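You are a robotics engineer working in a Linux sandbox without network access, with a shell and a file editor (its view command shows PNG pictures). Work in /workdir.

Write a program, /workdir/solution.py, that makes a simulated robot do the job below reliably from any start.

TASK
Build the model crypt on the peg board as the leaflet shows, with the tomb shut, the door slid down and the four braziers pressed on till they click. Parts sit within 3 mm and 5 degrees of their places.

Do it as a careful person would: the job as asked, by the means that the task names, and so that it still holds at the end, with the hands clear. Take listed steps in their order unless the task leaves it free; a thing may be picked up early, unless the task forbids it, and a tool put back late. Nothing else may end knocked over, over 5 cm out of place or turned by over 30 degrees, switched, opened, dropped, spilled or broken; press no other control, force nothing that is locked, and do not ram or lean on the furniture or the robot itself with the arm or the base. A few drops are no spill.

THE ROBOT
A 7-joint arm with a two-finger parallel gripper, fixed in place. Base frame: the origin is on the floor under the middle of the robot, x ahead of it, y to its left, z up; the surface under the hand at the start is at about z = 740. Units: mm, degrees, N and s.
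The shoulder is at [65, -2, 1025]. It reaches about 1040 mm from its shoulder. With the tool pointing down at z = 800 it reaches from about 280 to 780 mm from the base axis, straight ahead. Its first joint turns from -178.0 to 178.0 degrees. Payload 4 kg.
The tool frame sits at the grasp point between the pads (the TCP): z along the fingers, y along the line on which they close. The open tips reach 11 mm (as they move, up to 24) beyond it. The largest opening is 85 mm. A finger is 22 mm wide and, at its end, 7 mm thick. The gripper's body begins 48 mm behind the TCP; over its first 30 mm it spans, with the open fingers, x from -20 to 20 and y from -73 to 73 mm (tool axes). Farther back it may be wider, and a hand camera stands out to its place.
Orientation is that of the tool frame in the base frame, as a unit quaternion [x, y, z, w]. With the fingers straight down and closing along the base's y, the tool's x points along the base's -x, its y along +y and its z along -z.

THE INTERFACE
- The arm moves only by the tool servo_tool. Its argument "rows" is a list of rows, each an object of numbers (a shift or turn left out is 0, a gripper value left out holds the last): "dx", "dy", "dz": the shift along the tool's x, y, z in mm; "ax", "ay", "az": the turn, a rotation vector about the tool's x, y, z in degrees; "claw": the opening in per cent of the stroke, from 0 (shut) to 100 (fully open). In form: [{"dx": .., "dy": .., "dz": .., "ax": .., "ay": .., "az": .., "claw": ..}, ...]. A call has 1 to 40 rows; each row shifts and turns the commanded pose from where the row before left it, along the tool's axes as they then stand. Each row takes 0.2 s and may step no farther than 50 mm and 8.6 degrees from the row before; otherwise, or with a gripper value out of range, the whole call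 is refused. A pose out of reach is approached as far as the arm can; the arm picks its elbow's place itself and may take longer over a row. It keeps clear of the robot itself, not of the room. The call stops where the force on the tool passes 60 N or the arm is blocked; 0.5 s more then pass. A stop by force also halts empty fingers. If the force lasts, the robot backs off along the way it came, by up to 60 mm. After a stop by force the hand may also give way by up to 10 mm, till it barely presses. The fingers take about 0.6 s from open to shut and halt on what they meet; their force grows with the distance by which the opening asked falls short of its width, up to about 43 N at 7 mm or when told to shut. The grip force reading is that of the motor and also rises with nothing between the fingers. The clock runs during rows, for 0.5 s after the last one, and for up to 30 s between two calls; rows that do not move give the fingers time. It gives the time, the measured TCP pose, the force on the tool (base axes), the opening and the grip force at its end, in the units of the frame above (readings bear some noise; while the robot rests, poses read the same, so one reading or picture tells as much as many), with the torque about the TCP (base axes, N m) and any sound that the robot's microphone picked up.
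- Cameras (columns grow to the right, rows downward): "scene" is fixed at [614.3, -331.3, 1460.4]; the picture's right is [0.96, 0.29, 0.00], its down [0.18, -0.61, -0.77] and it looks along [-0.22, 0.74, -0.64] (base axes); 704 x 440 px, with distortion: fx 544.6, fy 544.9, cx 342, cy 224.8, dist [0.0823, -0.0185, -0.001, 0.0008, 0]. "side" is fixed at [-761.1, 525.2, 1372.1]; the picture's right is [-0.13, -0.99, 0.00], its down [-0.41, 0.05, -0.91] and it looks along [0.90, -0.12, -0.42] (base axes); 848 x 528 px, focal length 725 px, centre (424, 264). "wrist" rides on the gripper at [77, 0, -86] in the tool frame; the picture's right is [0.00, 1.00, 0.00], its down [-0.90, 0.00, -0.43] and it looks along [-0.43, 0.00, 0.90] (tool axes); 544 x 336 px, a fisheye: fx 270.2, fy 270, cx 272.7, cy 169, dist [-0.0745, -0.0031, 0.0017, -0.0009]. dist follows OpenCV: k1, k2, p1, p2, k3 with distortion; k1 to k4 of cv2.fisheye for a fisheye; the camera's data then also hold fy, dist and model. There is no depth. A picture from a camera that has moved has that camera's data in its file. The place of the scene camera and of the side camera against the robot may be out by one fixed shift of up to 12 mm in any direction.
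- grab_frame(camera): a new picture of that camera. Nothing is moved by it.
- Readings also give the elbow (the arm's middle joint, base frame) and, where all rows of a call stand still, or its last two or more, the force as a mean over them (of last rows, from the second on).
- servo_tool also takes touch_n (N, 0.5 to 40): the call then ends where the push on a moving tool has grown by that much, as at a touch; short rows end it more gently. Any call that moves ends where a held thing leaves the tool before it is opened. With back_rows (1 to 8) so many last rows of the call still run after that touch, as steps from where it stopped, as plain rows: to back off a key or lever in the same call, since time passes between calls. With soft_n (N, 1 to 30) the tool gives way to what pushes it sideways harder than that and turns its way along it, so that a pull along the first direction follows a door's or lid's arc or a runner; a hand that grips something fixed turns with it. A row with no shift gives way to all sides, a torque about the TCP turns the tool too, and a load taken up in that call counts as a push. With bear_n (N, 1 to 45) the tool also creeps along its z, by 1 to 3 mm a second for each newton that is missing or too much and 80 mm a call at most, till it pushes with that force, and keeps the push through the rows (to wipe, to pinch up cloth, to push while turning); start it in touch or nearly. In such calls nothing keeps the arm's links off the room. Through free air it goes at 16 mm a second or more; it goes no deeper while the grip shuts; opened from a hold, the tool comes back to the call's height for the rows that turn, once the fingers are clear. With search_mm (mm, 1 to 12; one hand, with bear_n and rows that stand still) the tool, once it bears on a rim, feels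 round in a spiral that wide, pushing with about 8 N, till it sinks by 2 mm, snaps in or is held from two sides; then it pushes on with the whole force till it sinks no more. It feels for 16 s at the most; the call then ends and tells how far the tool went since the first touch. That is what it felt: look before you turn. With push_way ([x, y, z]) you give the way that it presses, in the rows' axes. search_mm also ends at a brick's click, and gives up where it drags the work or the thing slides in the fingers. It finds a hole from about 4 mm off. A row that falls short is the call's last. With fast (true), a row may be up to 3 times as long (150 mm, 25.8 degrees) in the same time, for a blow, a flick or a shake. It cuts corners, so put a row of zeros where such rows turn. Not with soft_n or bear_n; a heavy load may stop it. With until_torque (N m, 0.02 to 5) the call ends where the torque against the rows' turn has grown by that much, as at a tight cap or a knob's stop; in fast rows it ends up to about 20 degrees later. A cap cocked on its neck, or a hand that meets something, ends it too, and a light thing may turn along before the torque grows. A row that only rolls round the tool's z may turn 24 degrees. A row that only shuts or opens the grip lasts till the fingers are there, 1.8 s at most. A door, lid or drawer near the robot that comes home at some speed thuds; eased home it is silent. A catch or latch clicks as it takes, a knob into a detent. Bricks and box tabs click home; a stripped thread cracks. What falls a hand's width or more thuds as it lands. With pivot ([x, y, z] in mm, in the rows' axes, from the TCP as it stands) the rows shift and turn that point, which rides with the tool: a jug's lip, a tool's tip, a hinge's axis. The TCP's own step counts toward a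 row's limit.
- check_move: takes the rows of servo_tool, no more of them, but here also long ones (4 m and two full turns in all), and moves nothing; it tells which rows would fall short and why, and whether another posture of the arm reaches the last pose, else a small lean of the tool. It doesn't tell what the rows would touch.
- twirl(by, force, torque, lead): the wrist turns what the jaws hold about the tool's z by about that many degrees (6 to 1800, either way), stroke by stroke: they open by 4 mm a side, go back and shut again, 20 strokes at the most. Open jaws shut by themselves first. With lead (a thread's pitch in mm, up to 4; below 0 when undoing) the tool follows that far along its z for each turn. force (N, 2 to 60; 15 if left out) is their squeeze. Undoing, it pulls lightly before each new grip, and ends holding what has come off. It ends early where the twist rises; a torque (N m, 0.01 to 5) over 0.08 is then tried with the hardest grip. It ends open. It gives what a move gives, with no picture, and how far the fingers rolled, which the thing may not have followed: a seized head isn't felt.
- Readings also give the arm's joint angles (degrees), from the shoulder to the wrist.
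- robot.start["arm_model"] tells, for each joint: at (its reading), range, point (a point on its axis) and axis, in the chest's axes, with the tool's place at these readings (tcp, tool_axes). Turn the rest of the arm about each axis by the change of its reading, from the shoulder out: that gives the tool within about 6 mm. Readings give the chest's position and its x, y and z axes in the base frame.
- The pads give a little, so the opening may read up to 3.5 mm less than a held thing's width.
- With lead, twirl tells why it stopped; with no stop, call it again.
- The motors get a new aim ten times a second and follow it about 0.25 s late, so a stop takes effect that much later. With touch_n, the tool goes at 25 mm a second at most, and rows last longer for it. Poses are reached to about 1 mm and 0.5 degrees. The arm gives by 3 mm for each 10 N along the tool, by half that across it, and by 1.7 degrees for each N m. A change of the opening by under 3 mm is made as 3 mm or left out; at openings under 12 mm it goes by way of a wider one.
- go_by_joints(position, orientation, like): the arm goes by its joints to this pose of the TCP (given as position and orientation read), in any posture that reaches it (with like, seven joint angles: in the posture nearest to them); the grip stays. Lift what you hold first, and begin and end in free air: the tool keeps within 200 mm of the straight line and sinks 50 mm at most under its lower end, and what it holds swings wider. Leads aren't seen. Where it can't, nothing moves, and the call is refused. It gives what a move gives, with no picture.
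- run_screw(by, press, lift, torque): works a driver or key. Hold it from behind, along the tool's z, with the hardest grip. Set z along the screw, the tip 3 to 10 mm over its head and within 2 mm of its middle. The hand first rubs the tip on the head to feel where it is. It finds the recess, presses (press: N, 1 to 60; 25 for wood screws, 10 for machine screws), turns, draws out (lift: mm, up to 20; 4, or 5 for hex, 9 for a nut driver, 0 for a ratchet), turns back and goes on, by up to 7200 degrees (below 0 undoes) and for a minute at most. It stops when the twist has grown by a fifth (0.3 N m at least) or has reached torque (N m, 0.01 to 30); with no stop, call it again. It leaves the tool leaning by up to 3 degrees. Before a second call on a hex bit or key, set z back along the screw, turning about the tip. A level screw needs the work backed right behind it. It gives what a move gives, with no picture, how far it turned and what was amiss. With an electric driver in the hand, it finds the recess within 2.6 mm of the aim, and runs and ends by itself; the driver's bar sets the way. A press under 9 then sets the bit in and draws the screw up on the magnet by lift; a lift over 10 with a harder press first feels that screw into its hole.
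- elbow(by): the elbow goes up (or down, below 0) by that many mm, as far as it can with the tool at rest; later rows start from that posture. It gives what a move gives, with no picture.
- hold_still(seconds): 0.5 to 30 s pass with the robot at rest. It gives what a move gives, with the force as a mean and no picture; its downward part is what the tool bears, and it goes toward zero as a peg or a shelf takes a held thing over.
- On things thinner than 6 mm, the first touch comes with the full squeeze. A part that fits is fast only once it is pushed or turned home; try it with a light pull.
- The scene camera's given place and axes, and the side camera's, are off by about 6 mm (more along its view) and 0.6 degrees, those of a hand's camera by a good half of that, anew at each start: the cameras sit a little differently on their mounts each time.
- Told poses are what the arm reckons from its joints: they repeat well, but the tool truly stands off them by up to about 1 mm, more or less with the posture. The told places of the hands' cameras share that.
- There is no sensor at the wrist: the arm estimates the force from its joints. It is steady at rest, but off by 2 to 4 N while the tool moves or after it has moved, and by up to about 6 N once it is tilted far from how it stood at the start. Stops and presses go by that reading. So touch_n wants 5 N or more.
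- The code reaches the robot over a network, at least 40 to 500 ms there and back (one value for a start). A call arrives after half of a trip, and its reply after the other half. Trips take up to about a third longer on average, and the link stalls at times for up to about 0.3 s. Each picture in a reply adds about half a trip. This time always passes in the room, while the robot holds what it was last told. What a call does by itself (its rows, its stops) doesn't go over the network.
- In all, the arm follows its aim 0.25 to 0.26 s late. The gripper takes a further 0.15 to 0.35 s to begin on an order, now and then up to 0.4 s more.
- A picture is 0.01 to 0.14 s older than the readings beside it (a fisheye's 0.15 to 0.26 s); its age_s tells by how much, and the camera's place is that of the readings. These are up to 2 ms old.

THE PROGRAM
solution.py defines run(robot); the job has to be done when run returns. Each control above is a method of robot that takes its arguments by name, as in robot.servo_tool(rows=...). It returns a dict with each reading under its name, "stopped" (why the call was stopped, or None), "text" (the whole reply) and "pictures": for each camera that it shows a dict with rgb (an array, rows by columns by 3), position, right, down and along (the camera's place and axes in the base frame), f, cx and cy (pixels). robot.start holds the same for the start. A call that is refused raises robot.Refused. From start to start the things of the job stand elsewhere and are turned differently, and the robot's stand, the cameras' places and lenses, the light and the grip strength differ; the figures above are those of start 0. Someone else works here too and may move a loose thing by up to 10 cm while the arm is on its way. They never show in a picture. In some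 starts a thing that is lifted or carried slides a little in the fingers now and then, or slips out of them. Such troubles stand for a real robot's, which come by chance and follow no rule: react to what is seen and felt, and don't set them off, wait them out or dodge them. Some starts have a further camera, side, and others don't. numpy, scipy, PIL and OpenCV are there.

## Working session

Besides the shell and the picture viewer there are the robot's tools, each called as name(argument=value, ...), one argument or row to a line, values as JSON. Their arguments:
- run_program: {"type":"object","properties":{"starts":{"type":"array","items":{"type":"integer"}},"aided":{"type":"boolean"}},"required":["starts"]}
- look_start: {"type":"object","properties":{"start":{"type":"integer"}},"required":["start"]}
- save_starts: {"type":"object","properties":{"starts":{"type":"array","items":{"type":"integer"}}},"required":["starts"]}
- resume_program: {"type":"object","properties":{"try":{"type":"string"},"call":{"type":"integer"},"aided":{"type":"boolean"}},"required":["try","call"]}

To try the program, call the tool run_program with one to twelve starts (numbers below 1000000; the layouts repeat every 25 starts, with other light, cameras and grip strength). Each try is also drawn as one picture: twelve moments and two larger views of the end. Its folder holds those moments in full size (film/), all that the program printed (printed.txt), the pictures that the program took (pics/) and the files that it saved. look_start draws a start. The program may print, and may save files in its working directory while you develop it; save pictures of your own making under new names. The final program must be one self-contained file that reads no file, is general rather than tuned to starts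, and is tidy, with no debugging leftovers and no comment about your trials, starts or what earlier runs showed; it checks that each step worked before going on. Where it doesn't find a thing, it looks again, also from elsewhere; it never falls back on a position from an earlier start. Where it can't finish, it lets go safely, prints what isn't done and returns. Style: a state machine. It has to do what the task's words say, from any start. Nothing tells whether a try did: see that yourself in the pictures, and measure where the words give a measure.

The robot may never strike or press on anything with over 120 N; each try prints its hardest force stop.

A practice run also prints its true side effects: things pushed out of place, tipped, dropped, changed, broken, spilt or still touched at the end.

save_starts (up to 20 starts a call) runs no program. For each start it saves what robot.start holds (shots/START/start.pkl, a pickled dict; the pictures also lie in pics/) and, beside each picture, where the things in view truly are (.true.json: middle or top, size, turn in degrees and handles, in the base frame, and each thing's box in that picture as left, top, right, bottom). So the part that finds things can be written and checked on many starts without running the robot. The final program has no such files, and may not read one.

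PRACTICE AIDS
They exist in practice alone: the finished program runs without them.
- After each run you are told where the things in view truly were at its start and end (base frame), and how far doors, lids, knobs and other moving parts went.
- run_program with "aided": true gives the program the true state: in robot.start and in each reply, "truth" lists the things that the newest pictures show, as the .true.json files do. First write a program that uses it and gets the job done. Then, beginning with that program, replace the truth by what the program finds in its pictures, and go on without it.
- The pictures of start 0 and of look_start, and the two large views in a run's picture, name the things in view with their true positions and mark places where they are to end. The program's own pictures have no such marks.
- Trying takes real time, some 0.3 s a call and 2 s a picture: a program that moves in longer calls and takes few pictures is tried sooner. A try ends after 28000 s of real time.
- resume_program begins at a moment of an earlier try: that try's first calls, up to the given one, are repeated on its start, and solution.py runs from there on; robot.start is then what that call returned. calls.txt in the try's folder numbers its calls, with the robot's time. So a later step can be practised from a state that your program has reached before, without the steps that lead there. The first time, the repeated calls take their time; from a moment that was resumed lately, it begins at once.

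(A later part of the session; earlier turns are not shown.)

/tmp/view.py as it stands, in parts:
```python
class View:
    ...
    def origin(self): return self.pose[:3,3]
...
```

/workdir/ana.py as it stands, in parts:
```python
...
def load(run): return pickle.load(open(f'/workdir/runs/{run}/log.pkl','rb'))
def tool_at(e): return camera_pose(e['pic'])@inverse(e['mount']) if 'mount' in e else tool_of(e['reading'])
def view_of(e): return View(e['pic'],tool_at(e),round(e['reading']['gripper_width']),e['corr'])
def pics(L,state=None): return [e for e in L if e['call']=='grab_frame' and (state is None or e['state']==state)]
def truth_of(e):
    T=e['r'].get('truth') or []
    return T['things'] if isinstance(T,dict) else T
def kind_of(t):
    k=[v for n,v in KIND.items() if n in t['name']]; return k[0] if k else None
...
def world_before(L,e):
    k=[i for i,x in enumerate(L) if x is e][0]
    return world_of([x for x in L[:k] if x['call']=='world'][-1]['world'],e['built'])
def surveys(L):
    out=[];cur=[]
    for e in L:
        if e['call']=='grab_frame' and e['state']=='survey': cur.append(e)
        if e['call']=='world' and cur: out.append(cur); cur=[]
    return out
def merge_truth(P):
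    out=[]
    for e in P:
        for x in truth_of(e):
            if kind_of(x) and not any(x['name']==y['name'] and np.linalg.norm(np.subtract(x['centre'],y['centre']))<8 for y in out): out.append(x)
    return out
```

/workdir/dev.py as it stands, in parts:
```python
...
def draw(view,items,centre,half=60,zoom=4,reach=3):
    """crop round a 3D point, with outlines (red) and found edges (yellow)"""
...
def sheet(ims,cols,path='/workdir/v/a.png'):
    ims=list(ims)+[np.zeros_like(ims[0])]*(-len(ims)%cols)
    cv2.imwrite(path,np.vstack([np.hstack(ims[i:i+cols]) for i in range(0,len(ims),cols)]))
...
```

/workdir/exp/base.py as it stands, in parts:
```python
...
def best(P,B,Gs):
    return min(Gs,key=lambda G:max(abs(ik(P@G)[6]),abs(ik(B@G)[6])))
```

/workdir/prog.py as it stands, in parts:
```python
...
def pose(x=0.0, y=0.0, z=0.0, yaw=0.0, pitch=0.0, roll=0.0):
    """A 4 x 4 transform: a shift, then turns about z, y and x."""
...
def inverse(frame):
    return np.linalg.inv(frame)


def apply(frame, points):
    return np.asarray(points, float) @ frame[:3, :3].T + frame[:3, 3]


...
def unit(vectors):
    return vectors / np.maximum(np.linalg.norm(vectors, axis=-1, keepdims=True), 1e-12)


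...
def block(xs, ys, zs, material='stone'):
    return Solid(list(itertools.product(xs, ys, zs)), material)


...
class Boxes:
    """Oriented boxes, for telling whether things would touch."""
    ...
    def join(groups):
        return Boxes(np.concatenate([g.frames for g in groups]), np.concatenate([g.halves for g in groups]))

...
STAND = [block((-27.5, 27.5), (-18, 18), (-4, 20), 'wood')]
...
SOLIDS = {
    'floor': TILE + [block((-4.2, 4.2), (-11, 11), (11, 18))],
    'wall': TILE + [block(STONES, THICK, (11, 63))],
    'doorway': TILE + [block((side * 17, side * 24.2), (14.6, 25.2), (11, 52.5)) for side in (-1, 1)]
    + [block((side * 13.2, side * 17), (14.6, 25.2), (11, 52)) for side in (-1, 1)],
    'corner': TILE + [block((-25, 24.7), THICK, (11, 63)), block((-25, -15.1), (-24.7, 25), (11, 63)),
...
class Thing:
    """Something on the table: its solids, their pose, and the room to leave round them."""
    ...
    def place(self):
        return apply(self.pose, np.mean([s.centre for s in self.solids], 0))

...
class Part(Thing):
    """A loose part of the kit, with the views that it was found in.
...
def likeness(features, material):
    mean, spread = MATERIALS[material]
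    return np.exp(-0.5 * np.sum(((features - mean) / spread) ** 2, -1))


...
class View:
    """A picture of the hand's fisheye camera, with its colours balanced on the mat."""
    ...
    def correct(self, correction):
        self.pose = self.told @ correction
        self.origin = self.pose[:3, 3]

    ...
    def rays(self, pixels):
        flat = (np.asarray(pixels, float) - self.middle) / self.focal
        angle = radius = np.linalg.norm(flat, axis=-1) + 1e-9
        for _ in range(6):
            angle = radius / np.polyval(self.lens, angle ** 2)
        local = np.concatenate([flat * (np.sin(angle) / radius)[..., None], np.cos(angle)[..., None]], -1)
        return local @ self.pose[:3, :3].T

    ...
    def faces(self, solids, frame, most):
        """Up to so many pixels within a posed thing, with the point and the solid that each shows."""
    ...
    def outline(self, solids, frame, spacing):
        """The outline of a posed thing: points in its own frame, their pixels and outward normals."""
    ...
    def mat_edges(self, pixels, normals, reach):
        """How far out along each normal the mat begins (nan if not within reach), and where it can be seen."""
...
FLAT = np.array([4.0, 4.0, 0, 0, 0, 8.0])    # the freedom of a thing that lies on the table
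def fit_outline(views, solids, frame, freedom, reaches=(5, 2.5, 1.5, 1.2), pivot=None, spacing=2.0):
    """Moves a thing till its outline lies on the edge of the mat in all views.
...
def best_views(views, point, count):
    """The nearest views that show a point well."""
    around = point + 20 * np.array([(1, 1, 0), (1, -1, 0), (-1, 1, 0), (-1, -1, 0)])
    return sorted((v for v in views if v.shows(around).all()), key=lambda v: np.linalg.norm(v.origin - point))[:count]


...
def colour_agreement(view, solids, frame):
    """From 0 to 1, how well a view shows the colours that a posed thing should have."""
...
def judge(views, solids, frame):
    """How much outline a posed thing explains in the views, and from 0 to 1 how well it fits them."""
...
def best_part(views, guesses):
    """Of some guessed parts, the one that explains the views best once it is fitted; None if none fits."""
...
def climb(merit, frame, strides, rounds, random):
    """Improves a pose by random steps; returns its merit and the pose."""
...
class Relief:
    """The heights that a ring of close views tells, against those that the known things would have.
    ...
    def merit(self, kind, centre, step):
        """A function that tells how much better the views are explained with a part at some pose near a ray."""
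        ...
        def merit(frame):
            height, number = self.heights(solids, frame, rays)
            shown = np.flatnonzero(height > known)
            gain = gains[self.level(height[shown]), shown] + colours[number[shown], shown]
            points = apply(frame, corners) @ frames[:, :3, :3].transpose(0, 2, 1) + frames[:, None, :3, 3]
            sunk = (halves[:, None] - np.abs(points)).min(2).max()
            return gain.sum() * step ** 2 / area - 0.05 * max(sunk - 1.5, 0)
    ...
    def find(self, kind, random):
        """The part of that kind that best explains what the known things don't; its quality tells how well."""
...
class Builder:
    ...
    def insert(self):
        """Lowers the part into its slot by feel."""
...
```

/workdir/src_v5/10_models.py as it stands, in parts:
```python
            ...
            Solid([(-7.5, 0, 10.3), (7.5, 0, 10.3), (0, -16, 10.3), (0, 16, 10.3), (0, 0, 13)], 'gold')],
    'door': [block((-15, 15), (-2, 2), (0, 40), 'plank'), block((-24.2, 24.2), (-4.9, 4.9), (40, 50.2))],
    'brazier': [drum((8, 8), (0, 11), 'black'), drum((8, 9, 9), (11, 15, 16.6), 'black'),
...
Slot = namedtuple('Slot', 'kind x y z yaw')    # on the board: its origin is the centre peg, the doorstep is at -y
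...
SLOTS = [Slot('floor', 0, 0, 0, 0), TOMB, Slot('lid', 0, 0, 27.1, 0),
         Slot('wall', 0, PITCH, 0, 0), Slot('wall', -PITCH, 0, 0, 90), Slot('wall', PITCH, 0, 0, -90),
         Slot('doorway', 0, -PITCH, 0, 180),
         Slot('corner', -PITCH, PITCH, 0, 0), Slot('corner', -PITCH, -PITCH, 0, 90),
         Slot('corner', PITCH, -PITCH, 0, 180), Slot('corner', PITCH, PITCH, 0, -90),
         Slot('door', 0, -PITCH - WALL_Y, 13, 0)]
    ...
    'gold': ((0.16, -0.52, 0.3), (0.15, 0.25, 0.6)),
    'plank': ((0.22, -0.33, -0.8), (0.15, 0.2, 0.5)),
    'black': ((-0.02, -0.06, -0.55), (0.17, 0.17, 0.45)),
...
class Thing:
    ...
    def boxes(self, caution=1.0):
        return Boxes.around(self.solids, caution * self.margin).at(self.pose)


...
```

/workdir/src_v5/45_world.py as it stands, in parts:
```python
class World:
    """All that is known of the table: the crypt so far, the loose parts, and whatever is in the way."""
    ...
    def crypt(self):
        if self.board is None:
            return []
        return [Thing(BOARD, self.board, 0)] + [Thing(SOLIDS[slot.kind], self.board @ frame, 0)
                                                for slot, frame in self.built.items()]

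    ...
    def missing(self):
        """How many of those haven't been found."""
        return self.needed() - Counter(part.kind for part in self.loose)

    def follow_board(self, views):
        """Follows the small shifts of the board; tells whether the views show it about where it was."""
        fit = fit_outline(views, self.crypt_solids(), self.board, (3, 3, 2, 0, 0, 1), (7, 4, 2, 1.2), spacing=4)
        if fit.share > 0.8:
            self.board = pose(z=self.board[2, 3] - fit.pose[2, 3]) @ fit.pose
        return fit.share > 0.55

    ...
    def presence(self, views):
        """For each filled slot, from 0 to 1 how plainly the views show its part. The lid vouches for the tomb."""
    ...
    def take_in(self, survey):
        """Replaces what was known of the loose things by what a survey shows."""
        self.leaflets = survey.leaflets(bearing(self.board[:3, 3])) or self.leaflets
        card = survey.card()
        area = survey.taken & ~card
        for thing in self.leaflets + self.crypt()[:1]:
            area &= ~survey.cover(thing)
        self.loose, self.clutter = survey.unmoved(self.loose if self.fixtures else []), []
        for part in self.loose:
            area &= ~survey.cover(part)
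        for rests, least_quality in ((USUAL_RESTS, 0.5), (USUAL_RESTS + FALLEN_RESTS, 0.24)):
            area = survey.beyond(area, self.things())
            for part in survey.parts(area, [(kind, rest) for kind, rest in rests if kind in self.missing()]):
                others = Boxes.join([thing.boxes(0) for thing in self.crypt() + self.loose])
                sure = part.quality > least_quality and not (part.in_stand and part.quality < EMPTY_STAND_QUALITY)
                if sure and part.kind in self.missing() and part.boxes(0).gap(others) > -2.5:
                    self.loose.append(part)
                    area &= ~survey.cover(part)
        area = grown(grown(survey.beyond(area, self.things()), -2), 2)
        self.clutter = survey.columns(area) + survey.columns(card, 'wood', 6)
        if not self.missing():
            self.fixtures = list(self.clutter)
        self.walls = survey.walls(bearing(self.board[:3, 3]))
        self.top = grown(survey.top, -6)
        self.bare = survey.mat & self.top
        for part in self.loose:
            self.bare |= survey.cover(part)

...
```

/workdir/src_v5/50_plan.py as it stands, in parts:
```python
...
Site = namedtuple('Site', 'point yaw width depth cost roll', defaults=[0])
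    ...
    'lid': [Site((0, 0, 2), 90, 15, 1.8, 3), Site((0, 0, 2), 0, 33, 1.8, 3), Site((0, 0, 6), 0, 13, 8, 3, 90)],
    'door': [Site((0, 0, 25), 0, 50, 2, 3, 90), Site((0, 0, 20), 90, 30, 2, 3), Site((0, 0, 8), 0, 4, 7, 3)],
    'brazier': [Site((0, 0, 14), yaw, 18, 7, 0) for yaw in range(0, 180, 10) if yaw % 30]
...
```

View /workdir/v/a.png

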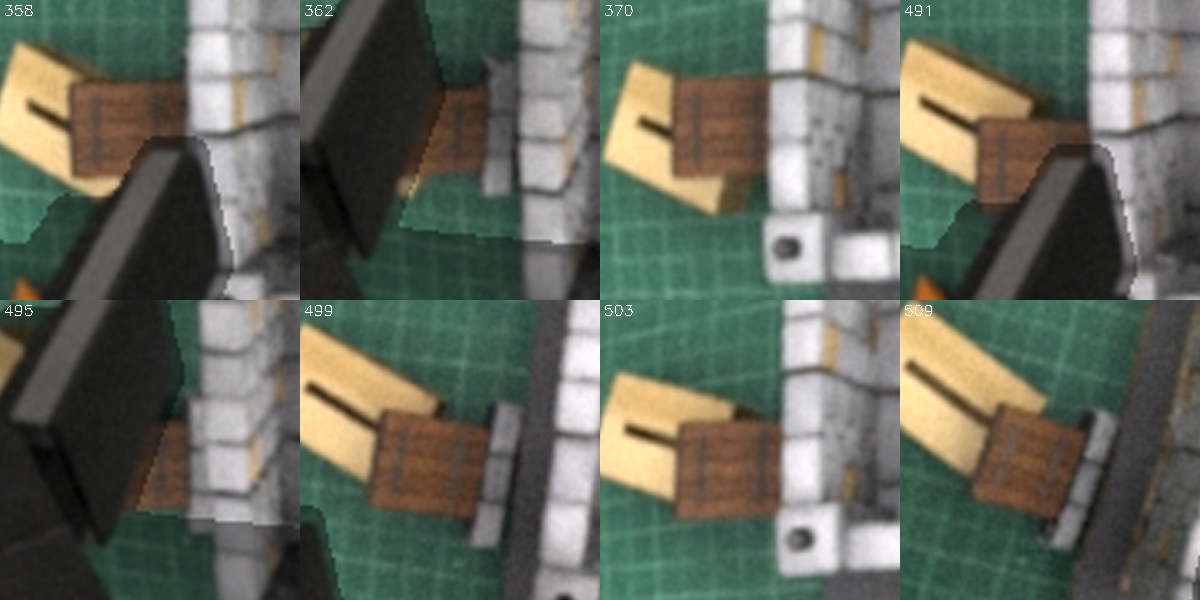

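```bash
cd /workdir; cat > /tmp/r1.py <<'E'
import sys; sys.path.insert(0,'/workdir')
from ana import *
L=load('024_start57')
P=[e for e in pics(L) if e['state']=='search' and 505<e['n']<545]
print([(e['n'],view_of(e).origin.round()) for e in P])
ring=[e for e in P if e['n']>=509][:9]
W=world_before(L,ring[0]); W.top=np.ones_like(W.bare)
stand=[e for e in pics(L) if e['kind']=='door' and e['state']=='grip'][0]['part']
W.fixtures=[Thing(STAND,stand,2.5)]; W.board=ring[0]['board']
views=[view_of(e) for e in ring]; spot=views[0].origin[:2]
R=Relief(views,W,spot); rng=np.random.default_rng(0)
c=np.array([339,448,759.]); best=None
centre=np.unravel_index((R.rays@unit(c-R.origin)).argmax(),R.known.shape); merit=R.merit('door',centre,1)
for yaw in (-139,41):
  for roll in (127,-127):
    F=pose(*c,yaw=yaw,roll=roll)@pose(z=-25); m,G=climb(merit,F,np.repeat([1.5,4],3),200,rng); print(yaw,roll,'%.2f %.2f'%(merit(F),m),apply(G,[0,0,25]).round())
    if best is None or m>best[0]: best=(m,G)
ims=[draw(v,[(SOLIDS['door'],best[1])],c,50,3) for v in views[:2]]
for k in range(3):
    s=R.find('door',rng); print('found %.2f'%s.quality,s.place.round(),s.pose[2,:3].round(2))
ims+=[draw(v,[(SOLIDS['door'],s.pose)],c,50,3) for v in views[:2]]
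g=R.gains; sl=(slice(centre[0]-50,centre[0]+50),slice(centre[1]-50,centre[1]+50))
for a in (R.known[sl]*3,R.LEVELS[g.argmax(0)][sl]*3,g.max(0)[sl]*255,R.likeness['plank'][sl]*127+127):
    ims.append(cv2.applyColorMap(cv2.resize(np.uint8(np.clip(a,0,255)),(300,300),interpolation=0),cv2.COLORMAP_JET)[...,::1])
sheet(ims,4)
E
python /tmp/r1.py; grep -n "search ->\|~ find" runs/024_start57/log.txt | cut -c1-150
```

```text
[(507, array([ 513.,  354., 1028.])), (509, array([ 329.,  476., 1028.])), (511, array([ 398.,  489., 1028.])), (513, array([ 368.,  533., 1028.])), (515, array([ 317.,  544., 1027.])), (517, array([ 272.,  515., 1028.])), (519, array([ 262.,  462., 1028.])), (521, array([ 291.,  419., 1028.])), (523, array([ 342.,  407., 1028.])), (525, array([ 387.,  435., 1028.])), (527, array([ 507.,  505., 1027.])), (529, array([ 569.,  537., 1028.])), (531, array([ 527.,  571., 1028.])), (533, array([ 474.,  566., 1027.])), (535, array([ 440.,  526., 1028.])), (537, array([ 444.,  473., 1028.])), (539, array([ 487.,  438., 1028.])), (541, array([ 539.,  442., 1027.])), (543, array([ 572.,  484., 1028.]))]
-139 127 0.19 0.66 [336. 453. 754.]
-139 -127 1.45 1.52 [339. 447. 760.]
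41 127 1.45 1.52 [339. 447. 759.]
41 -127 0.19 0.59 [335. 453. 756.]
found 1.53 [343. 442. 755.] [-0.04 -0.83 -0.56]
found 1.53 [343. 442. 755.] [-0.03 -0.82 -0.57]
found 1.53 [343. 442. 755.] [-0.    0.83 -0.56]
123:      ~ find door q 1.03 at [354. 453. 759.] board [-110.  -29.    5.] up [-0.11 -0.81 -0.58]
124:      ~ find door q 1.59 at [354. 453. 759.] board [-110.  -30.    5.] up [-0.12 -0.8  -0.59]
125:      ~ find door q 0.09 at [356. 458. 768.] board [-113.  -24.   14.] up [ 0.76 -0.64  0.12]
126:410 t826 search -> CHOOSE (60.1s) j3 7 
140:      ~ find door q 0.43 at [347. 444. 819.] board [-109.  -41.   65.] up [ 0.01 -1.    0.02]
141:      ~ find door q 0.64 at [337. 452. 819.] board [-122.  -42.   65.] up [-0.04  0.99 -0.11]
142:      ~ find door q 0.06 at [427. 434. 763.] board [-45.   9.   9.] up [-0.01  1.    0.05]
143:543 t1081 search -> CHOOSE (57.6s) j3 14 
157:      ~ find door q 0.35 at [379. 437. 824.] board [-81. -23.  69.] up [ 0.12  0.99 -0.01]
158:      ~ find door q 0.54 at [336. 453. 825.] board [-123.  -42.   71.] up [-0.11 -0.99  0.08]
159:      ~ find door q 0.04 at [461. 408. 763.] board [-3. 15.  9.] up [ 0.01 -1.    0.01]
160:      ~ find door q 0.13 at [-57. 984. 747.] board [-776.   56.   -7.] up [ 0.    0.99 -0.1 ]
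161:698 t1430 search -> CHOOSE (102.9s) j3 4 
173:      ~ find door q 0.53 at [347. 449. 820.] board [-113.  -37.   66.] up [-0.04 -0.96  0.26]
174:      ~ find door q 0.66 at [338. 451. 816.] board [-120.  -42.   62.] up [0.13 0.99 0.08]
175:      ~ find door q 0.12 at [442. 419. 761.] board [-24.   9.   7.] up [ 0.   -0.99  0.16]
176:830 t1719 search -> CHOOSE (92.3s) j3 17 
```

View /workdir/v/a.png

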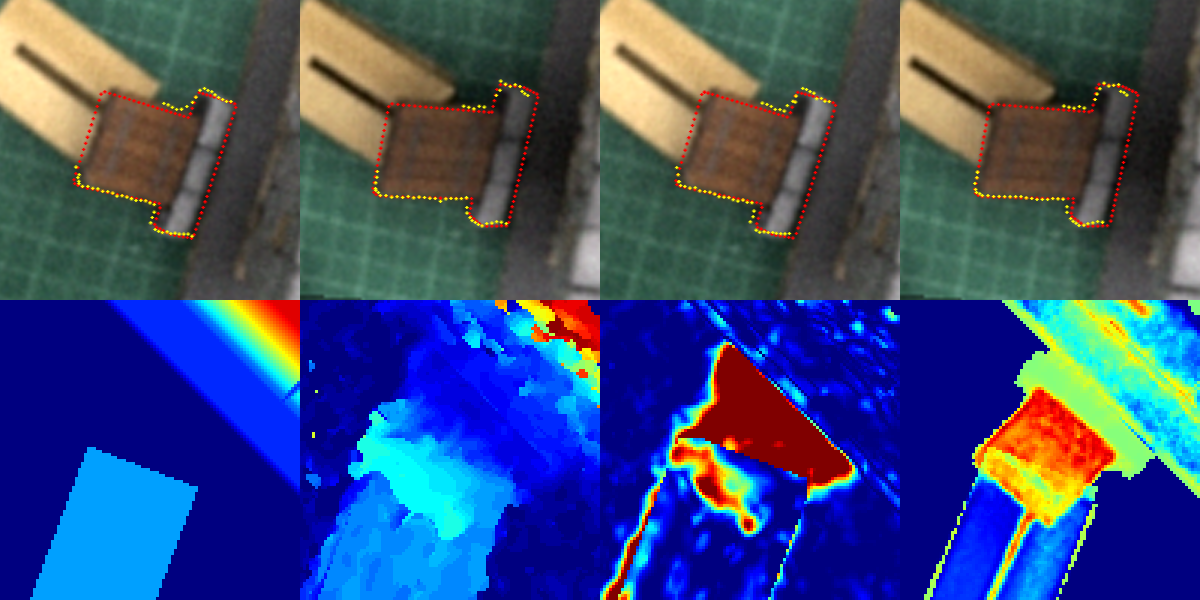

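```bash
cd /workdir; grep "take_in.*door" runs/024_start57/log.txt runs/024_start67/log.txt | sed -E 's/brazier:[0-9.:-]+ ?//g'; cat > /tmp/r2.py <<'E'
import sys; sys.path.insert(0,'/workdir')
from ana import *
ims=[]
for run,ns in (('024_start57',(462,573)),('024_start67',(349,400,442,471,500,529)),):
    L=load(run)
    for e in pics(L,'approach'):
        if e['n'] in ns:
            v=view_of(e); F=e['part']; p=Part('door',F); c=p.place
            T=[x for x in truth_of(e) if kind_of(x)=='door']
            f=fit_outline([v],p.solids,F,FLAT,(5,3),spacing=3)
            print(run,e['n'],apply(F,[0,0,25]).round(),F[2,:3].round(2),T and (T[0]['centre'],T[0]['tilt']),'judge',np.round(judge([v],p.solids,f.pose),2),'colour %.2f'%colour_agreement(v,p.solids,f.pose),'share %.2f'%f.share)
            ims.append(draw(v,[(p.solids,f.pose)],c,50,3))
sheet(ims,4)
E
python /tmp/r2.py
```

```text
runs/024_start57/log.txt:      ~ take_in corner:0.59:1.00 door:0.58:1.00 doorway:0.57:1.00 lid:0.54:1.00 
runs/024_start57/log.txt:      ~ take_in corner:0.58:1.00 doorway:0.57:1.00 lid:0.59:1.00 tomb:0.53:0.00
runs/024_start57/log.txt:      ~ take_in doorway:0.58:1.00 
runs/024_start57/log.txt:      ~ take_in door:0.24:0.22
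runs/024_start57/log.txt:      ~ take_in door:0.28:0.22
runs/024_start57/log.txt:      ~ take_in door:0.25:0.22
runs/024_start57/log.txt:      ~ take_in door:0.30:0.22
runs/024_start57/log.txt:      ~ take_in door:0.34:0.22
runs/024_start67/log.txt:      ~ take_in doorway:0.59:1.00 
runs/024_start67/log.txt:      ~ take_in corner:0.56:1.00 wall:0.57:1.00 corner:0.58:1.00 corner:0.58:1.00 doorway:0.59:1.00 tomb:0.54:1.00 door:0.49:1.00
runs/024_start67/log.txt:      ~ take_in door:0.41:0.07
runs/024_start67/log.txt:      ~ take_in door:0.33:-1.00
runs/024_start67/log.txt:      ~ take_in door:0.42:0.07
runs/024_start67/log.txt:      ~ take_in door:0.40:0.07
runs/024_start67/log.txt:      ~ take_in door:0.41:0.07
runs/024_start67/log.txt:      ~ take_in door:0.40:0.07
024_start57 462 [-61. 999. 760.] [-0.97  0.    0.22] ([339.0, 448.0, 759.0], 127) judge [-22.81  -0.16] colour 0.35 share 0.23
024_start57 573 [-60. 995. 760.] [-0.97  0.    0.22] ([339.0, 448.0, 759.0], 127) judge [-22.27  -0.16] colour 0.37 share 0.22
024_start67 400 [358. 362. 765.] [-0.  0. -1.] ([359.0, 362.0, 765.0], 180) judge [53.78  0.45] colour 0.55 share 0.84
024_start67 442 [556.  34. 744.] [ 0.   -1.    0.07] ([556.0, 35.0, 744.0], 84) judge [16.71  0.09] colour 0.41 share 0.76
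024_start67 471 [556.  35. 744.] [ 0.   -1.    0.07] ([556.0, 35.0, 744.0], 84) judge [5.04 0.03] colour 0.41 share 0.77
024_start67 500 [556.  34. 744.] [ 0.   -1.    0.07] ([556.0, 35.0, 744.0], 84) judge [36.65  0.19] colour 0.41 share 0.79
024_start67 529 [556.  34. 744.] [ 0.   -1.    0.07] ([556.0, 35.0, 744.0], 84) judge [38.47  0.2 ] colour 0.42 share 0.76
```

View /workdir/v/a.png

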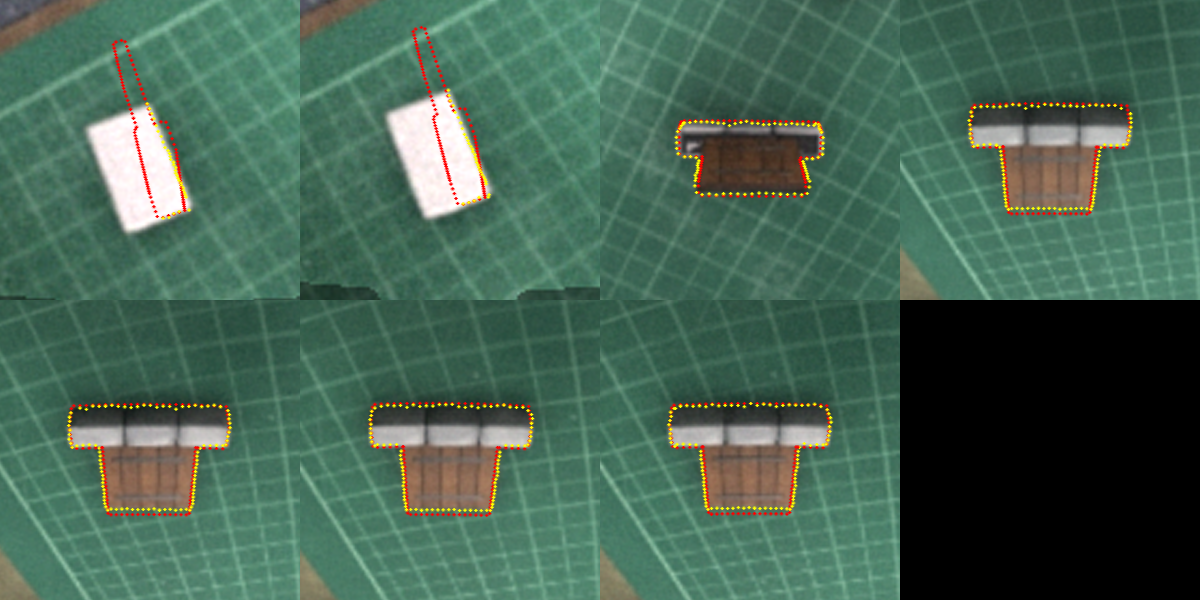

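```bash
cd /workdir; cat > /tmp/r3.py <<'E'
import sys,glob; sys.path.insert(0,'/workdir')
from ana import *
D=[]
for r in sorted(glob.glob('runs/02[34]*')):
    L=load(r[5:]); last=None
    for e in pics(L,'approach'):
        if e['kind']=='door':
            T=[x for x in truth_of(e) if kind_of(x)=='door']
            if T and np.linalg.norm(T[0]['centre']-apply(e['part'],[0,0,25]))<4:
                D.append((r[5:],e['n'],e['pic'],tool_at(e),round(e['reading']['gripper_width']),e['corr'],e['part'])); size=T[0].get('size')
print(size,len(D)); pickle.dump(D,open('/tmp/doors.pkl','wb'))
for r,n,c,T,w,corr,F in D:
    v=View(c,T,w,corr); p=Part('door',F); f=fit_outline([v],p.solids,F,FLAT,(5,3),spacing=3)
    px,_,num=v.faces(p.solids,f.pose,2000); col=v.colour[px[:,1],px[:,0]]
    loc=apply(inverse(f.pose),v.origin)-[0,0,25]
    print(r,n,'up',F[2,:3].round(2),'eye',unit(loc).round(2),'q %.2f'%judge([v],p.solids,f.pose)[1],'share %.2f'%f.share,'plank',np.median(col[num==0],0).round(2),'lintel',np.median(col[num==1],0).round(2))
E
python /tmp/r3.py
```

```text
[50.0, 11.0, 50.0] 36
023_start50 745 up [0. 0. 1.] eye [-0.32  0.01  0.95] q 0.56 share 0.99 plank [nan nan nan] lintel [-0.   -0.01  0.28]
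023_start50 977 up [-0.  0. -1.] eye [ 0.01 -0.35 -0.94] q 0.28 share 0.57 plank [ 0.19 -0.25 -1.15] lintel [-0.01 -0.04 -0.82]
023_start50 1019 up [ 0.   -1.    0.07] eye [-0.01 -0.96  0.3 ] q 0.33 share 0.92 plank [ 0.26 -0.18 -0.12] lintel [ 0.01 -0.    0.42]
023_start53 486 up [0. 0. 1.] eye [-0.34 -0.    0.94] q 0.46 share 0.98 plank [nan nan nan] lintel [ 0.04 -0.    0.3 ]
023_start54 376 up [0. 0. 1.] eye [ 0.33 -0.    0.95] q 0.53 share 0.99 plank [nan nan nan] lintel [ 0.04 -0.01  0.35]
023_start54 427 up [0. 0. 1.] eye [ 0.32 -0.01  0.95] q 0.46 share 0.96 plank [nan nan nan] lintel [ 0.04 -0.01  0.35]
023_start59 453 up [0. 0. 1.] eye [ 0.33 -0.02  0.94] q 0.67 share 0.98 plank [nan nan nan] lintel [0.02 0.01 0.38]
023_start59 503 up [-0.97  0.    0.22] eye [-0.99  0.01  0.15] q 0.43 share 0.93 plank [ 0.1  -0.1  -0.53] lintel [0.01 0.   0.34]
023_start63 396 up [0. 0. 1.] eye [-0.33 -0.    0.94] q 0.58 share 0.98 plank [nan nan nan] lintel [-0.    0.02  0.36]
023_start63 555 up [ 0.   -1.    0.07] eye [ 0.01 -0.95  0.3 ] q 0.33 share 0.85 plank [ 0.3  -0.2  -0.14] lintel [0.02 0.03 0.48]
023_start63 852 up [ 0.   -1.    0.07] eye [ 0.21 -0.96 -0.18] q 0.19 share 0.66 plank [ 0.26 -0.18 -0.49] lintel [0.01 0.01 0.19]
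023_start63 881 up [ 0.   -1.    0.07] eye [-0.13 -0.92  0.36] q 0.31 share 0.70 plank [ 0.25 -0.18 -0.46] lintel [-0.    0.01  0.18]
023_start63 918 up [ 0.   -1.    0.07] eye [ 0.26 -0.72  0.64] q 0.37 share 0.79 plank [ 0.29 -0.22 -0.22] lintel [-0.01  0.    0.12]
023_start63 956 up [ 0.   -1.    0.07] eye [ 0.11 -0.98 -0.18] q 0.43 share 0.88 plank [ 0.28 -0.2  -0.5 ] lintel [0.01 0.02 0.13]
023_start63 1004 up [0.   1.   0.07] eye [-0.02  0.98 -0.2 ] q 0.38 share 0.89 plank [ 0.3  -0.22 -0.29] lintel [0.01 0.02 0.36]
023_start63 1043 up [ 0.   -1.    0.07] eye [ 0.01 -0.96  0.3 ] q 0.32 share 0.78 plank [ 0.28 -0.19 -0.14] lintel [0.   0.03 0.49]
024_start52 375 up [0. 0. 1.] eye [-0.33  0.03  0.94] q 0.52 share 0.92 plank [nan nan nan] lintel [ 0.02 -0.02  0.33]
024_start52 425 up [ 0.   -1.    0.07] eye [ 0.02 -0.88  0.48] q 0.47 share 0.82 plank [ 0.3  -0.24 -0.48] lintel [ 0.01 -0.02  0.19]
024_start52 438 up [ 0.   -1.    0.07] eye [ 0.01 -0.66  0.75] q 0.22 share 0.76 plank [ 0.2  -0.18 -0.12] lintel [-0.04 -0.03 -0.12]
024_start53 353 up [0. 0. 1.] eye [0.34 0.   0.94] q 0.56 share 0.99 plank [nan nan nan] lintel [ 0.02 -0.    0.34]
024_start53 403 up [-0.  0. -1.] eye [ 0.4  -0.01 -0.92] q 0.27 share 0.96 plank [ 0.12 -0.1  -0.79] lintel [ 0.01 -0.02 -0.56]
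024_start53 454 up [0.   1.   0.07] eye [0.   0.65 0.76] q 0.45 share 0.72 plank [ 0.31 -0.24 -0.36] lintel [0.01 0.01 0.09]
024_start57 320 up [0. 0. 1.] eye [ 0.32 -0.01  0.95] q 0.51 share 0.94 plank [nan nan nan] lintel [0.02 0.01 0.25]
024_start60 265 up [0. 0. 1.] eye [0.32 0.01 0.95] q 0.58 share 0.99 plank [nan nan nan] lintel [ 0.02 -0.    0.33]
024_start60 408 up [ 0.   -1.    0.07] eye [-0.01 -0.87  0.49] q 0.38 share 0.81 plank [ 0.27 -0.19 -0.29] lintel [ 0.02 -0.    0.22]
024_start60 420 up [ 0.   -1.    0.07] eye [ 0.01 -0.96  0.28] q 0.40 share 0.89 plank [ 0.27 -0.2  -0.19] lintel [0.  0.  0.4]
024_start63 312 up [0. 0. 1.] eye [0.31 0.01 0.95] q 0.68 share 0.99 plank [nan nan nan] lintel [-0.01  0.01  0.35]
024_start63 454 up [0.   1.   0.07] eye [-0.02  0.98 -0.2 ] q 0.34 share 0.92 plank [ 0.3  -0.22 -0.27] lintel [0.01 0.01 0.36]
024_start63 466 up [0.   1.   0.07] eye [-0.01  0.95  0.3 ] q 0.35 share 0.86 plank [ 0.29 -0.2  -0.17] lintel [0.01 0.02 0.47]
024_start67 298 up [0. 0. 1.] eye [0.31 0.02 0.95] q 0.59 share 1.00 plank [nan nan nan] lintel [ 0.02 -0.01  0.29]
024_start67 350 up [0.   1.   0.07] eye [-0.01  0.9  -0.44] q 0.23 share 0.77 plank [ 0.28 -0.19 -0.38] lintel [ 0.03 -0.    0.33]
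024_start67 400 up [-0.  0. -1.] eye [-0.02 -0.35 -0.94] q 0.45 share 0.84 plank [ 0.27 -0.22 -0.77] lintel [ 0.02 -0.   -0.38]
024_start67 442 up [ 0.   -1.    0.07] eye [-0.01 -0.67  0.74] q 0.09 share 0.76 plank [ 0.22 -0.18 -0.17] lintel [-0.03 -0.02 -0.19]
024_start67 471 up [ 0.   -1.    0.07] eye [-0.01 -0.67  0.74] q 0.03 share 0.77 plank [ 0.24 -0.17 -0.18] lintel [-0.01 -0.02 -0.15]
024_start67 500 up [ 0.   -1.    0.07] eye [-0.02 -0.67  0.74] q 0.19 share 0.79 plank [ 0.24 -0.18 -0.16] lintel [-0.02 -0.02 -0.21]
024_start67 529 up [ 0.   -1.    0.07] eye [-0.01 -0.67  0.74] q 0.20 share 0.76 plank [ 0.24 -0.18 -0.19] lintel [-0.02 -0.02 -0.12]
numpy/_core/fromnumeric.py:3860: RuntimeWarning: Mean of empty slice.
  return _methods._mean(a, axis=axis, dtype=dtype,
numpy/_core/_methods.py:136: RuntimeWarning: invalid value encountered in divide
  ret = um.true_divide(
```

```bash
cd /workdir; cat > /tmp/r4.py <<'E'
import sys,glob; sys.path.insert(0,'/workdir')
from ana import *
D=pickle.load(open('/tmp/doors.pkl','rb')); V=[(View(c,T,w,corr),F) for r,n,c,T,w,corr,F in D if F[2,2]<0.9]
def model(p): return [block((-p[0],p[0]),(-p[1],p[1]),(p[2],p[3]),'plank'),block((-p[4],p[4]),(-p[5],p[5]),(p[3],50.2))]
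def cost(p,show=False):
    S=model(p); miss=[]
    for v,F in V:
        G=F.copy(); G[2,3]+=740-min(apply(F,s.corners)[:,2].min() for s in S)
        f=fit_outline([v],S,G,FLAT,(4,2.5),spacing=2)
        pts,px,nr=v.outline(S,f.pose,2); off,clear=v.mat_edges(px,nr,4); off=off[np.isfinite(off)]
        miss.append(np.mean(np.minimum(off**2,4)))
    return np.mean(miss)
p=np.array([15,2,0,40,24.2,4.9]); best=cost(p); print(best)
for rnd in range(3):
    for k in range(6):
        for d in (0.5,-0.5):
            while True:
                q=p.copy(); q[k]+=d/(rnd//2+1); c=cost(q)
                if c<best: p,best=q,c
                else: break
    print(p,best,flush=True)
E
timeout 500 python /tmp/r4.py
```

```text
1.1287190086346548Traceback (most recent call last):
  File "/tmp/r4.py", line 18, in <module>
    q=p.copy(); q[k]+=d/(rnd//2+1); c=cost(q)
                                      ~~~~^^^
  File "/tmp/r4.py", line 6, in cost
    S=model(p); miss=[]
  File "/tmp/r4.py", line 4, in model
    def model(p): return [block((-p[0],p[0]),(-p[1],p[1]),(p[2],p[3]),'plank'),block((-p[4],p[4]),(-p[5],p[5]),(p[3],50.2))]
                          ~~~~~^^^^^^^^^^^^^^^^^^^^^^^^^^^^^^^^^^^^^^^^^^^^^^^
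  File "/workdir/prog.py", line 109, in block
    return Solid(list(itertools.product(xs, ys, zs)), material)
  File "/workdir/prog.py", line 72, in __init__
    self.planes = np.unique(ConvexHull(self.corners).equations.round(5), axis=0)
                            ~~~~~~~~~~^^^^^^^^^^^^^^
  File "scipy/spatial/_qhull.pyx", line 2492, in scipy.spatial._qhull.ConvexHull.__init__
  File "scipy/spatial/_qhull.pyx", line 356, in scipy.spatial._qhull._Qhull.__init__
scipy.spatial._qhull.QhullError: QH6154 Qhull precision error: Initial simplex is flat (facet 1 is coplanar with the interior point)

While executing:  | qhull i Qt
Options selected for Qhull 2020.2.r 2020/08/31:
  run-id 186171064  incidence  Qtriangulate  _pre-merge  _zero-centrum
  _max-width 40  Error-roundoff 4.7e-14  _one-merge 3.3e-13
  _near-inside 1.6e-12  Visible-distance 9.3e-14  U-max-coplanar 9.3e-14
  Width-outside 1.9e-13  _wide-facet 5.6e-13  _maxoutside 3.7e-13

precision problems (corrected unless 'Q0' or an error)
      2 degenerate hyperplanes recomputed with gaussian elimination
      2 nearly singular or axis-parallel hyperplanes
      2 zero divisors during back substitute
      3 zero divisors during gaussian elimination

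The input to qhull appears to be less than 3 dimensional, or a
computation has overflowed.

Qhull could not construct a clearly convex simplex from points:
- p2(v4):   -16     0     0
- p1(v3):   -16    -0    40
- p4(v2):    16    -0     0
- p0(v1):   -16    -0     0

The center point is coplanar with a facet, or a vertex is coplanar
with a neighboring facet.  The maximum round off error for
computing distances is 4.7e-14.  The center point, facets and distances
to the center point are as follows:

center point       -8        0       10

facet p1 p4 p0 distance=    0
facet p2 p4 p0 distance=    0
facet p2 p1 p0 distance=   -8
facet p2 p1 p4 distance=    0

These points either have a maximum or minimum x-coordinate, or
they maximize the determinant for k coordinates.  Trial points
are first selected from points that maximize a coordinate.

The min and max coordinates for each dimension are:
  0:       -16        16  difference=   32
  1:        -0        -0  difference=    0
  2:         0        40  difference=   40

If the input should be full dimensional, you have several options that
may determine an initial simplex:
  - use 'QJ'  to joggle the input and make it full dimensional
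  - use 'QbB' to scale the points to the unit cube
  - use 'QR0' to randomly rotate the input for different maximum points
  - use 'Qs'  to search all points for the initial simplex
  - use 'En'  to specify a maximum roundoff error less than 4.7e-14.
  - trace execution with 'T3' to see the determinant for each point.

If the input is lower dimensional:
  - use 'QJ' to joggle the input and make it full dimensional
  - use 'Qbk:0Bk:0' to delete coordinate k from the input.  You should
    pick the coordinate with the least range.  The hull will have the
    correct topology.
  - determine the flat containing the points, rotate the points
    into a coordinate plane, and delete the other coordinates.
  - add one or more points to make the input full dimensional.
```

```bash
cd /workdir; python - <<'E'
s=open('/tmp/r4.py').read()
s=s.replace("c=cost(q)","c=cost(q) if q[1]>0.7 else 9")
s+='''
for p in ([15,2,0,40,24.2,4.9],[15.5,1.5,0,40,24.2,4.9],[15.5,1.5,1,40,24.2,4.9],[15.5,1.5,1.5,40,24.5,5],[15.5,2,2,40,24.5,5]):
    S=model(p); print(p,'%.2f'%cost(np.array(p)),np.round([judge([v],S,fit_outline([v],S,F,FLAT,(5,3),spacing=3).pose)[1] for v,F in V],2))
'''
open('/tmp/r4.py','w').write(s)
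E
timeout 500 python /tmp/r4.py
```

```text
1.1287190086346548
[16.   1.   1.5 42.  24.7  4.9] 0.265927988560604
[16.   1.   2.  42.  24.7  4.9] 0.2604043333419344
[16.    1.5   2.   42.   24.45  4.9 ] 0.2503403923251664
[15, 2, 0, 40, 24.2, 4.9] 1.13 [0.28 0.33 0.43 0.33 0.19 0.31 0.37 0.43 0.38 0.32 0.47 0.22 0.27 0.45 0.38 0.4  0.34 0.35 0.23 0.45 0.09 0.03 0.19 0.2 ]
[15.5, 1.5, 0, 40, 24.2, 4.9] 0.80 [0.28 0.38 0.37 0.38 0.26 0.37 0.45 0.49 0.44 0.39 0.56 0.26 0.25 0.48 0.42 0.45 0.41 0.38 0.29 0.49 0.27 0.2  0.25 0.29]
[15.5, 1.5, 1, 40, 24.2, 4.9] 0.60 [0.29 0.37 0.37 0.38 0.25 0.38 0.47 0.42 0.35 0.4  0.57 0.29 0.24 0.53 0.44 0.46 0.37 0.41 0.28 0.49 0.3  0.22 0.29 0.32]
[15.5, 1.5, 1.5, 40, 24.5, 5] 0.61 [0.28 0.38 0.35 0.39 0.24 0.38 0.49 0.38 0.32 0.4  0.57 0.28 0.26 0.54 0.43 0.46 0.35 0.4  0.26 0.5  0.31 0.25 0.32 0.34]
[15.5, 2, 2, 40, 24.5, 5] 0.60 [0.28 0.39 0.41 0.38 0.25 0.4  0.48 0.34 0.3  0.38 0.59 0.29 0.28 0.55 0.44 0.45 0.31 0.41 0.25 0.51 0.32 0.26 0.3  0.34]
```

```bash
cd /workdir; cat dev.py | head -40; cat /tmp/g2.py; ls sv | wc -l; ls sv | tr '\n' ' '
```

```text
"""dev helpers: load the concatenated program as a module"""
import glob, types, pickle, json, sys, time
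import numpy as np, cv2
np.set_printoptions(precision=2,suppress=True,linewidth=200)
src=''.join(open(f).read() for f in sorted(glob.glob('/workdir/src/*.py')))
open('/workdir/prog.py','w').write(src.rstrip()+'\n')
from prog import *
import prog
def tool_of(r):
    T=pose(*r['position']); T[:3,:3]=Rotation.from_quat(r['orientation']).as_matrix(); return T
def logviews(path,corr=np.eye(4)):
    return [(n,View(c,tool_of(r),r['gripper_width'],corr)) for n,c,r in pickle.load(open(path,'rb')) if c.get('model')=='fisheye']
def draw(view,items,centre,half=60,zoom=4,reach=3):
    """crop round a 3D point, with outlines (red) and found edges (yellow)"""
    c=view.project(centre); h=int(half*270/np.linalg.norm(np.asarray(centre)-view.origin)); n=zoom*100; k=n/(2*h)
    M=np.float32([[k,0,n/2-k*c[0]],[0,k,n/2-k*c[1]]])
    im=cv2.warpAffine(np.uint8(np.clip(view.rgb[...,::-1]*(0.6+0.4*view.open[...,None])*1.15,0,255)),M,(n,n),flags=cv2.INTER_CUBIC)
    for solids,frame in items:
        p,px,nm=view.outline(solids,frame,2.0)
        if not len(p): continue
        o,_=view.mat_edges(px,nm,reach)
        for q,d,e in zip(px,nm,o):
            cv2.circle(im,tuple(np.int32((M@[*q,1])*8)),8,(0,0,255),-1,cv2.LINE_AA,3)
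            if np.isfinite(e): cv2.circle(im,tuple(np.int32((M@[*(q+e*d),1])*8)),8,(0,255,255),-1,cv2.LINE_AA,3)
    return im
def sheet(ims,cols,path='/workdir/v/a.png'):
    ims=list(ims)+[np.zeros_like(ims[0])]*(-len(ims)%cols)
    cv2.imwrite(path,np.vstack([np.hstack(ims[i:i+cols]) for i in range(0,len(ims),cols)]))
def yaw_of(T): return np.degrees(np.arctan2(T[1,0],T[0,0]))
KIND={'floor':'floor','wall':'wall','doorway':'doorway','corner':'corner','model tomb':'tomb','lid':'lid','plank':'door','brazier':'brazier'}
def true_parts(T):
    out=[]
    for t in T:
        k=[v for n,v in KIND.items() if n in t['name']]
        if not k: continue
        k=k[0]; x,y,z=t['centre']
        P=pose(x,y,749,t['yaw']+180)@pose(pitch=84)@pose(z=-14.5) if k=='brazier' else pose(x,y,744 if k=='door' else 740,t['yaw'])
        out.append((k,P))
    return out
def world_picture(W,n=780):
import sys; sys.path.insert(0,'/workdir')
from ana import *
names=sorted(glob.glob('/workdir/sv/*.pkl'),key=lambda n:[int(x) for x in n.split('/')[-1][:-4].split('_')])
if len(sys.argv)>1 and sys.argv[1] in '01': names=names[int(sys.argv[1])::2]
elif len(sys.argv)>1: names=['/workdir/sv/%s.pkl'%a for a in sys.argv[1:]]
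for name in names:
    P=pickle.load(open(name,'rb')); e=P[0]; V=[view_of(x) for x in P]
    W=World(e['table']); W.board=e['board']; W.built={Slot(*s):F for s,F in e['built']}; T=merge_truth(P)
    S=Survey(V,W.table); t=time.time(); W.take_in(S); t=time.time()-t; o=[]; used=set()
    for p in W.loose:
        c=apply(p.pose,[0,0,MID[p.kind]]); i=min(range(len(T)),key=lambda i:np.linalg.norm(T[i]['centre']-c)); x=T[i]; d=np.linalg.norm(x['centre']-c)
        tilt=np.degrees(np.arccos(np.clip(p.pose[2,2],-1,1)))
        ok=kind_of(x)==p.kind and d<8 and abs(tilt-x['tilt'])<12
        if ok: used.add(i)
        if not ok and not (p.kind=='brazier' and d>30): o.append(f"WRONG {p.kind}:{p.quality:.2f} tilt{tilt:.0f} ({kind_of(x)} d{d:.0f} tilt{x['tilt']})")
        elif p.quality<0.55 or p.fallen: o.append(f"{p.kind}:{p.quality:.2f}"+int(p.fallen)*f" fallen{tilt:.0f}")
    left=[f"{kind_of(x)} B{apply(inverse(W.board),x['centre']).round()} tilt{x['tilt']}" for i,x in enumerate(T) if i not in used and kind_of(x) in W.missing() and not any(np.linalg.norm(apply(W.board@F,[0,0,MID[s.kind]])-x['centre'])<6 for s,F in W.built.items())]
    print(name.split('/')[-1][:-4],'t%.0f'%t,dict(W.missing()),o,left,flush=True)
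29
10_158.pkl 10_95.pkl 1_1045.pkl 1_152.pkl 1_220.pkl 1_264.pkl 1_377.pkl 1_464.pkl 1_608.pkl 1_811.pkl 1_88.pkl 21_147.pkl 21_79.pkl 3_1040.pkl 3_144.pkl 3_191.pkl 3_287.pkl 3_365.pkl 3_563.pkl 3_669.pkl 3_76.pkl 3_765.pkl 3_870.pkl 3_916.pkl 8_63.pkl 8_90.pkl 9_152.pkl 9_238.pkl 9_64.pkl 
```

```bash
cd /workdir; cat > /tmp/p1.py <<'E'
import sys,glob; sys.path.insert(0,'/workdir')
from ana import *
door=[s for s in SLOTS if s.kind=='door'][0]; out={True:[],False:[]}; stand=[]; full=[]
for r in sorted(glob.glob('runs/02[234]*')):
    L=load(r[5:]); groups=[]; cur=[]
    for e in L:
        if e['call']=='grab_frame':
            if e['state']=='inspect': cur.append(e)
            elif cur: groups.append(cur); cur=[]
    if cur: groups.append(cur)
    groups=[g for g in groups if len(g[0]['built'])>=11]
    for g in groups[:1]+groups[1:][-1:]:
        e=g[0]; W=World(e['table']); W.board=e['board']; W.built={Slot(*s):F for s,F in e['built']}
        W.built.setdefault(door,pose(door.x,door.y,door.z)); V=[view_of(x) for x in g]; W.follow_board(V)
        T=[x for x in merge_truth(g) if kind_of(x)=='door']; there=bool(T) and np.linalg.norm(T[0]['centre']-apply(W.board,[0,door.y,38]))<4
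        out[bool(there)].append(round(W.presence(V)[door],2))
    G=[e for e in pics(L,'grip') if e['kind']=='door' and e['part'][2,2]>0.99]
    S=surveys(L)
    if G:
        F=G[0]['part']
        for P,dest in (([s for s in S if s[0]['n']>G[0]['n']][-1:],stand),([[e for e in pics(L,'find_board')]],full)):
            for s in P:
                V=[view_of(x) for x in s]
                for v in V: v.correct(G[0]['corr'])
                p=best_part(best_views(V,F[:3,3],6),[Part('door',F)]); dest.append(p and round(p.quality,2))
print('present',sorted(map(float,out[True]))); print('absent',sorted(map(float,out[False]))); print('stand',[x and float(x) for x in stand]); print('full',[x and float(x) for x in full])
E
python /tmp/p1.py 2>&1 | grep -v Warn
cat > /tmp/e2.py <<'E'
def sub(path,a,b):
    p='/workdir/src/'+path; s=open(p).read(); assert s.count(a)==1,(path,s.count(a),a); open(p,'w').write(s.replace(a,b))
sub('10_models.py',"[block((-15, 15), (-2, 2), (0, 40), 'plank'), block((-24.2, 24.2), (-4.9, 4.9), (40, 50.2))]","[block((-15.8, 15.8), (-1.5, 1.5), (1, 41), 'plank'), block((-24.4, 24.4), (-4.9, 4.9), (41, 50.2))]")
sub('10_models.py',"'plank': ((0.22, -0.33, -0.8), (0.15, 0.2, 0.5))","'plank': ((0.25, -0.24, -0.6), (0.12, 0.18, 0.55))")
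sub('50_plan.py',"Site((0, 0, 20), 90, 30, 2, 3), Site((0, 0, 8), 0, 4, 7, 3)]","Site((0, 0, 20), 90, 32, 2, 3), Site((0, 0, 8), 0, 4, 7, 3)]")
sub('45_world.py','''        if not self.missing():
            self.fixtures = list(self.clutter)''','''        if not self.fixtures and not self.missing():
            self.fixtures = list(self.clutter)''')
sub('45_world.py','''                others = Boxes.join([thing.boxes(0) for thing in self.crypt() + self.loose])
''','''                others = self.crypt() + self.loose + (self.fixtures if part.quality < 0.45 else [])
                others = Boxes.join([thing.boxes(0) for thing in others])
''')
E
python /tmp/e2.py; python /tmp/p1.py 2>&1 | grep -v Warn; python /tmp/r3.py 2>/dev/null | awk '{for(i=1;i<=NF;i++) if($i=="q") printf "%s ", $(i+1)}'
```

```text
present [0.32, 0.35, 0.37, 0.37, 0.38, 0.39, 0.41, 0.42, 0.44, 0.46, 0.46, 0.52, 0.55, 0.57, 0.57]
absent [-0.58, -0.57, -0.54, -0.54, -0.49, -0.46, -0.44, -0.41, -0.36, -0.29, -0.26, -0.25]
stand [0.25, None, 0.62, 0.27, None, None, None, None, 0.29, 0.21, None]
full [0.64, 0.6, 0.65, 0.64, 0.63, 0.66, 0.64, 0.65, 0.63, 0.63, 0.64, 0.66, 0.63, 0.63, 0.57, 0.66, 0.66, 0.62]
present [0.28, 0.3, 0.33, 0.33, 0.34, 0.35, 0.36, 0.37, 0.39, 0.39, 0.42, 0.54, 0.56, 0.58, 0.61]
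absent [-0.68, -0.66, -0.66, -0.63, -0.59, -0.59, -0.54, -0.51, -0.42, -0.41, -0.4, -0.37]
stand [0.25, None, 0.61, 0.26, None, None, None, None, 0.28, 0.21, None]
full [0.63, 0.58, 0.63, 0.64, 0.61, 0.64, 0.63, 0.63, 0.61, 0.63, 0.63, 0.65, 0.62, 0.61, 0.57, 0.65, 0.64, 0.6]
0.56 0.23 0.53 0.46 0.55 0.49 0.68 0.40 0.59 0.56 0.46 0.50 0.61 0.64 0.57 0.59 0.52 0.68 0.39 0.56 0.23 0.64 0.51 0.58 0.60 0.65 0.69 0.58 0.58 0.60 0.47 0.52 0.42 0.34 0.43 0.47 
```

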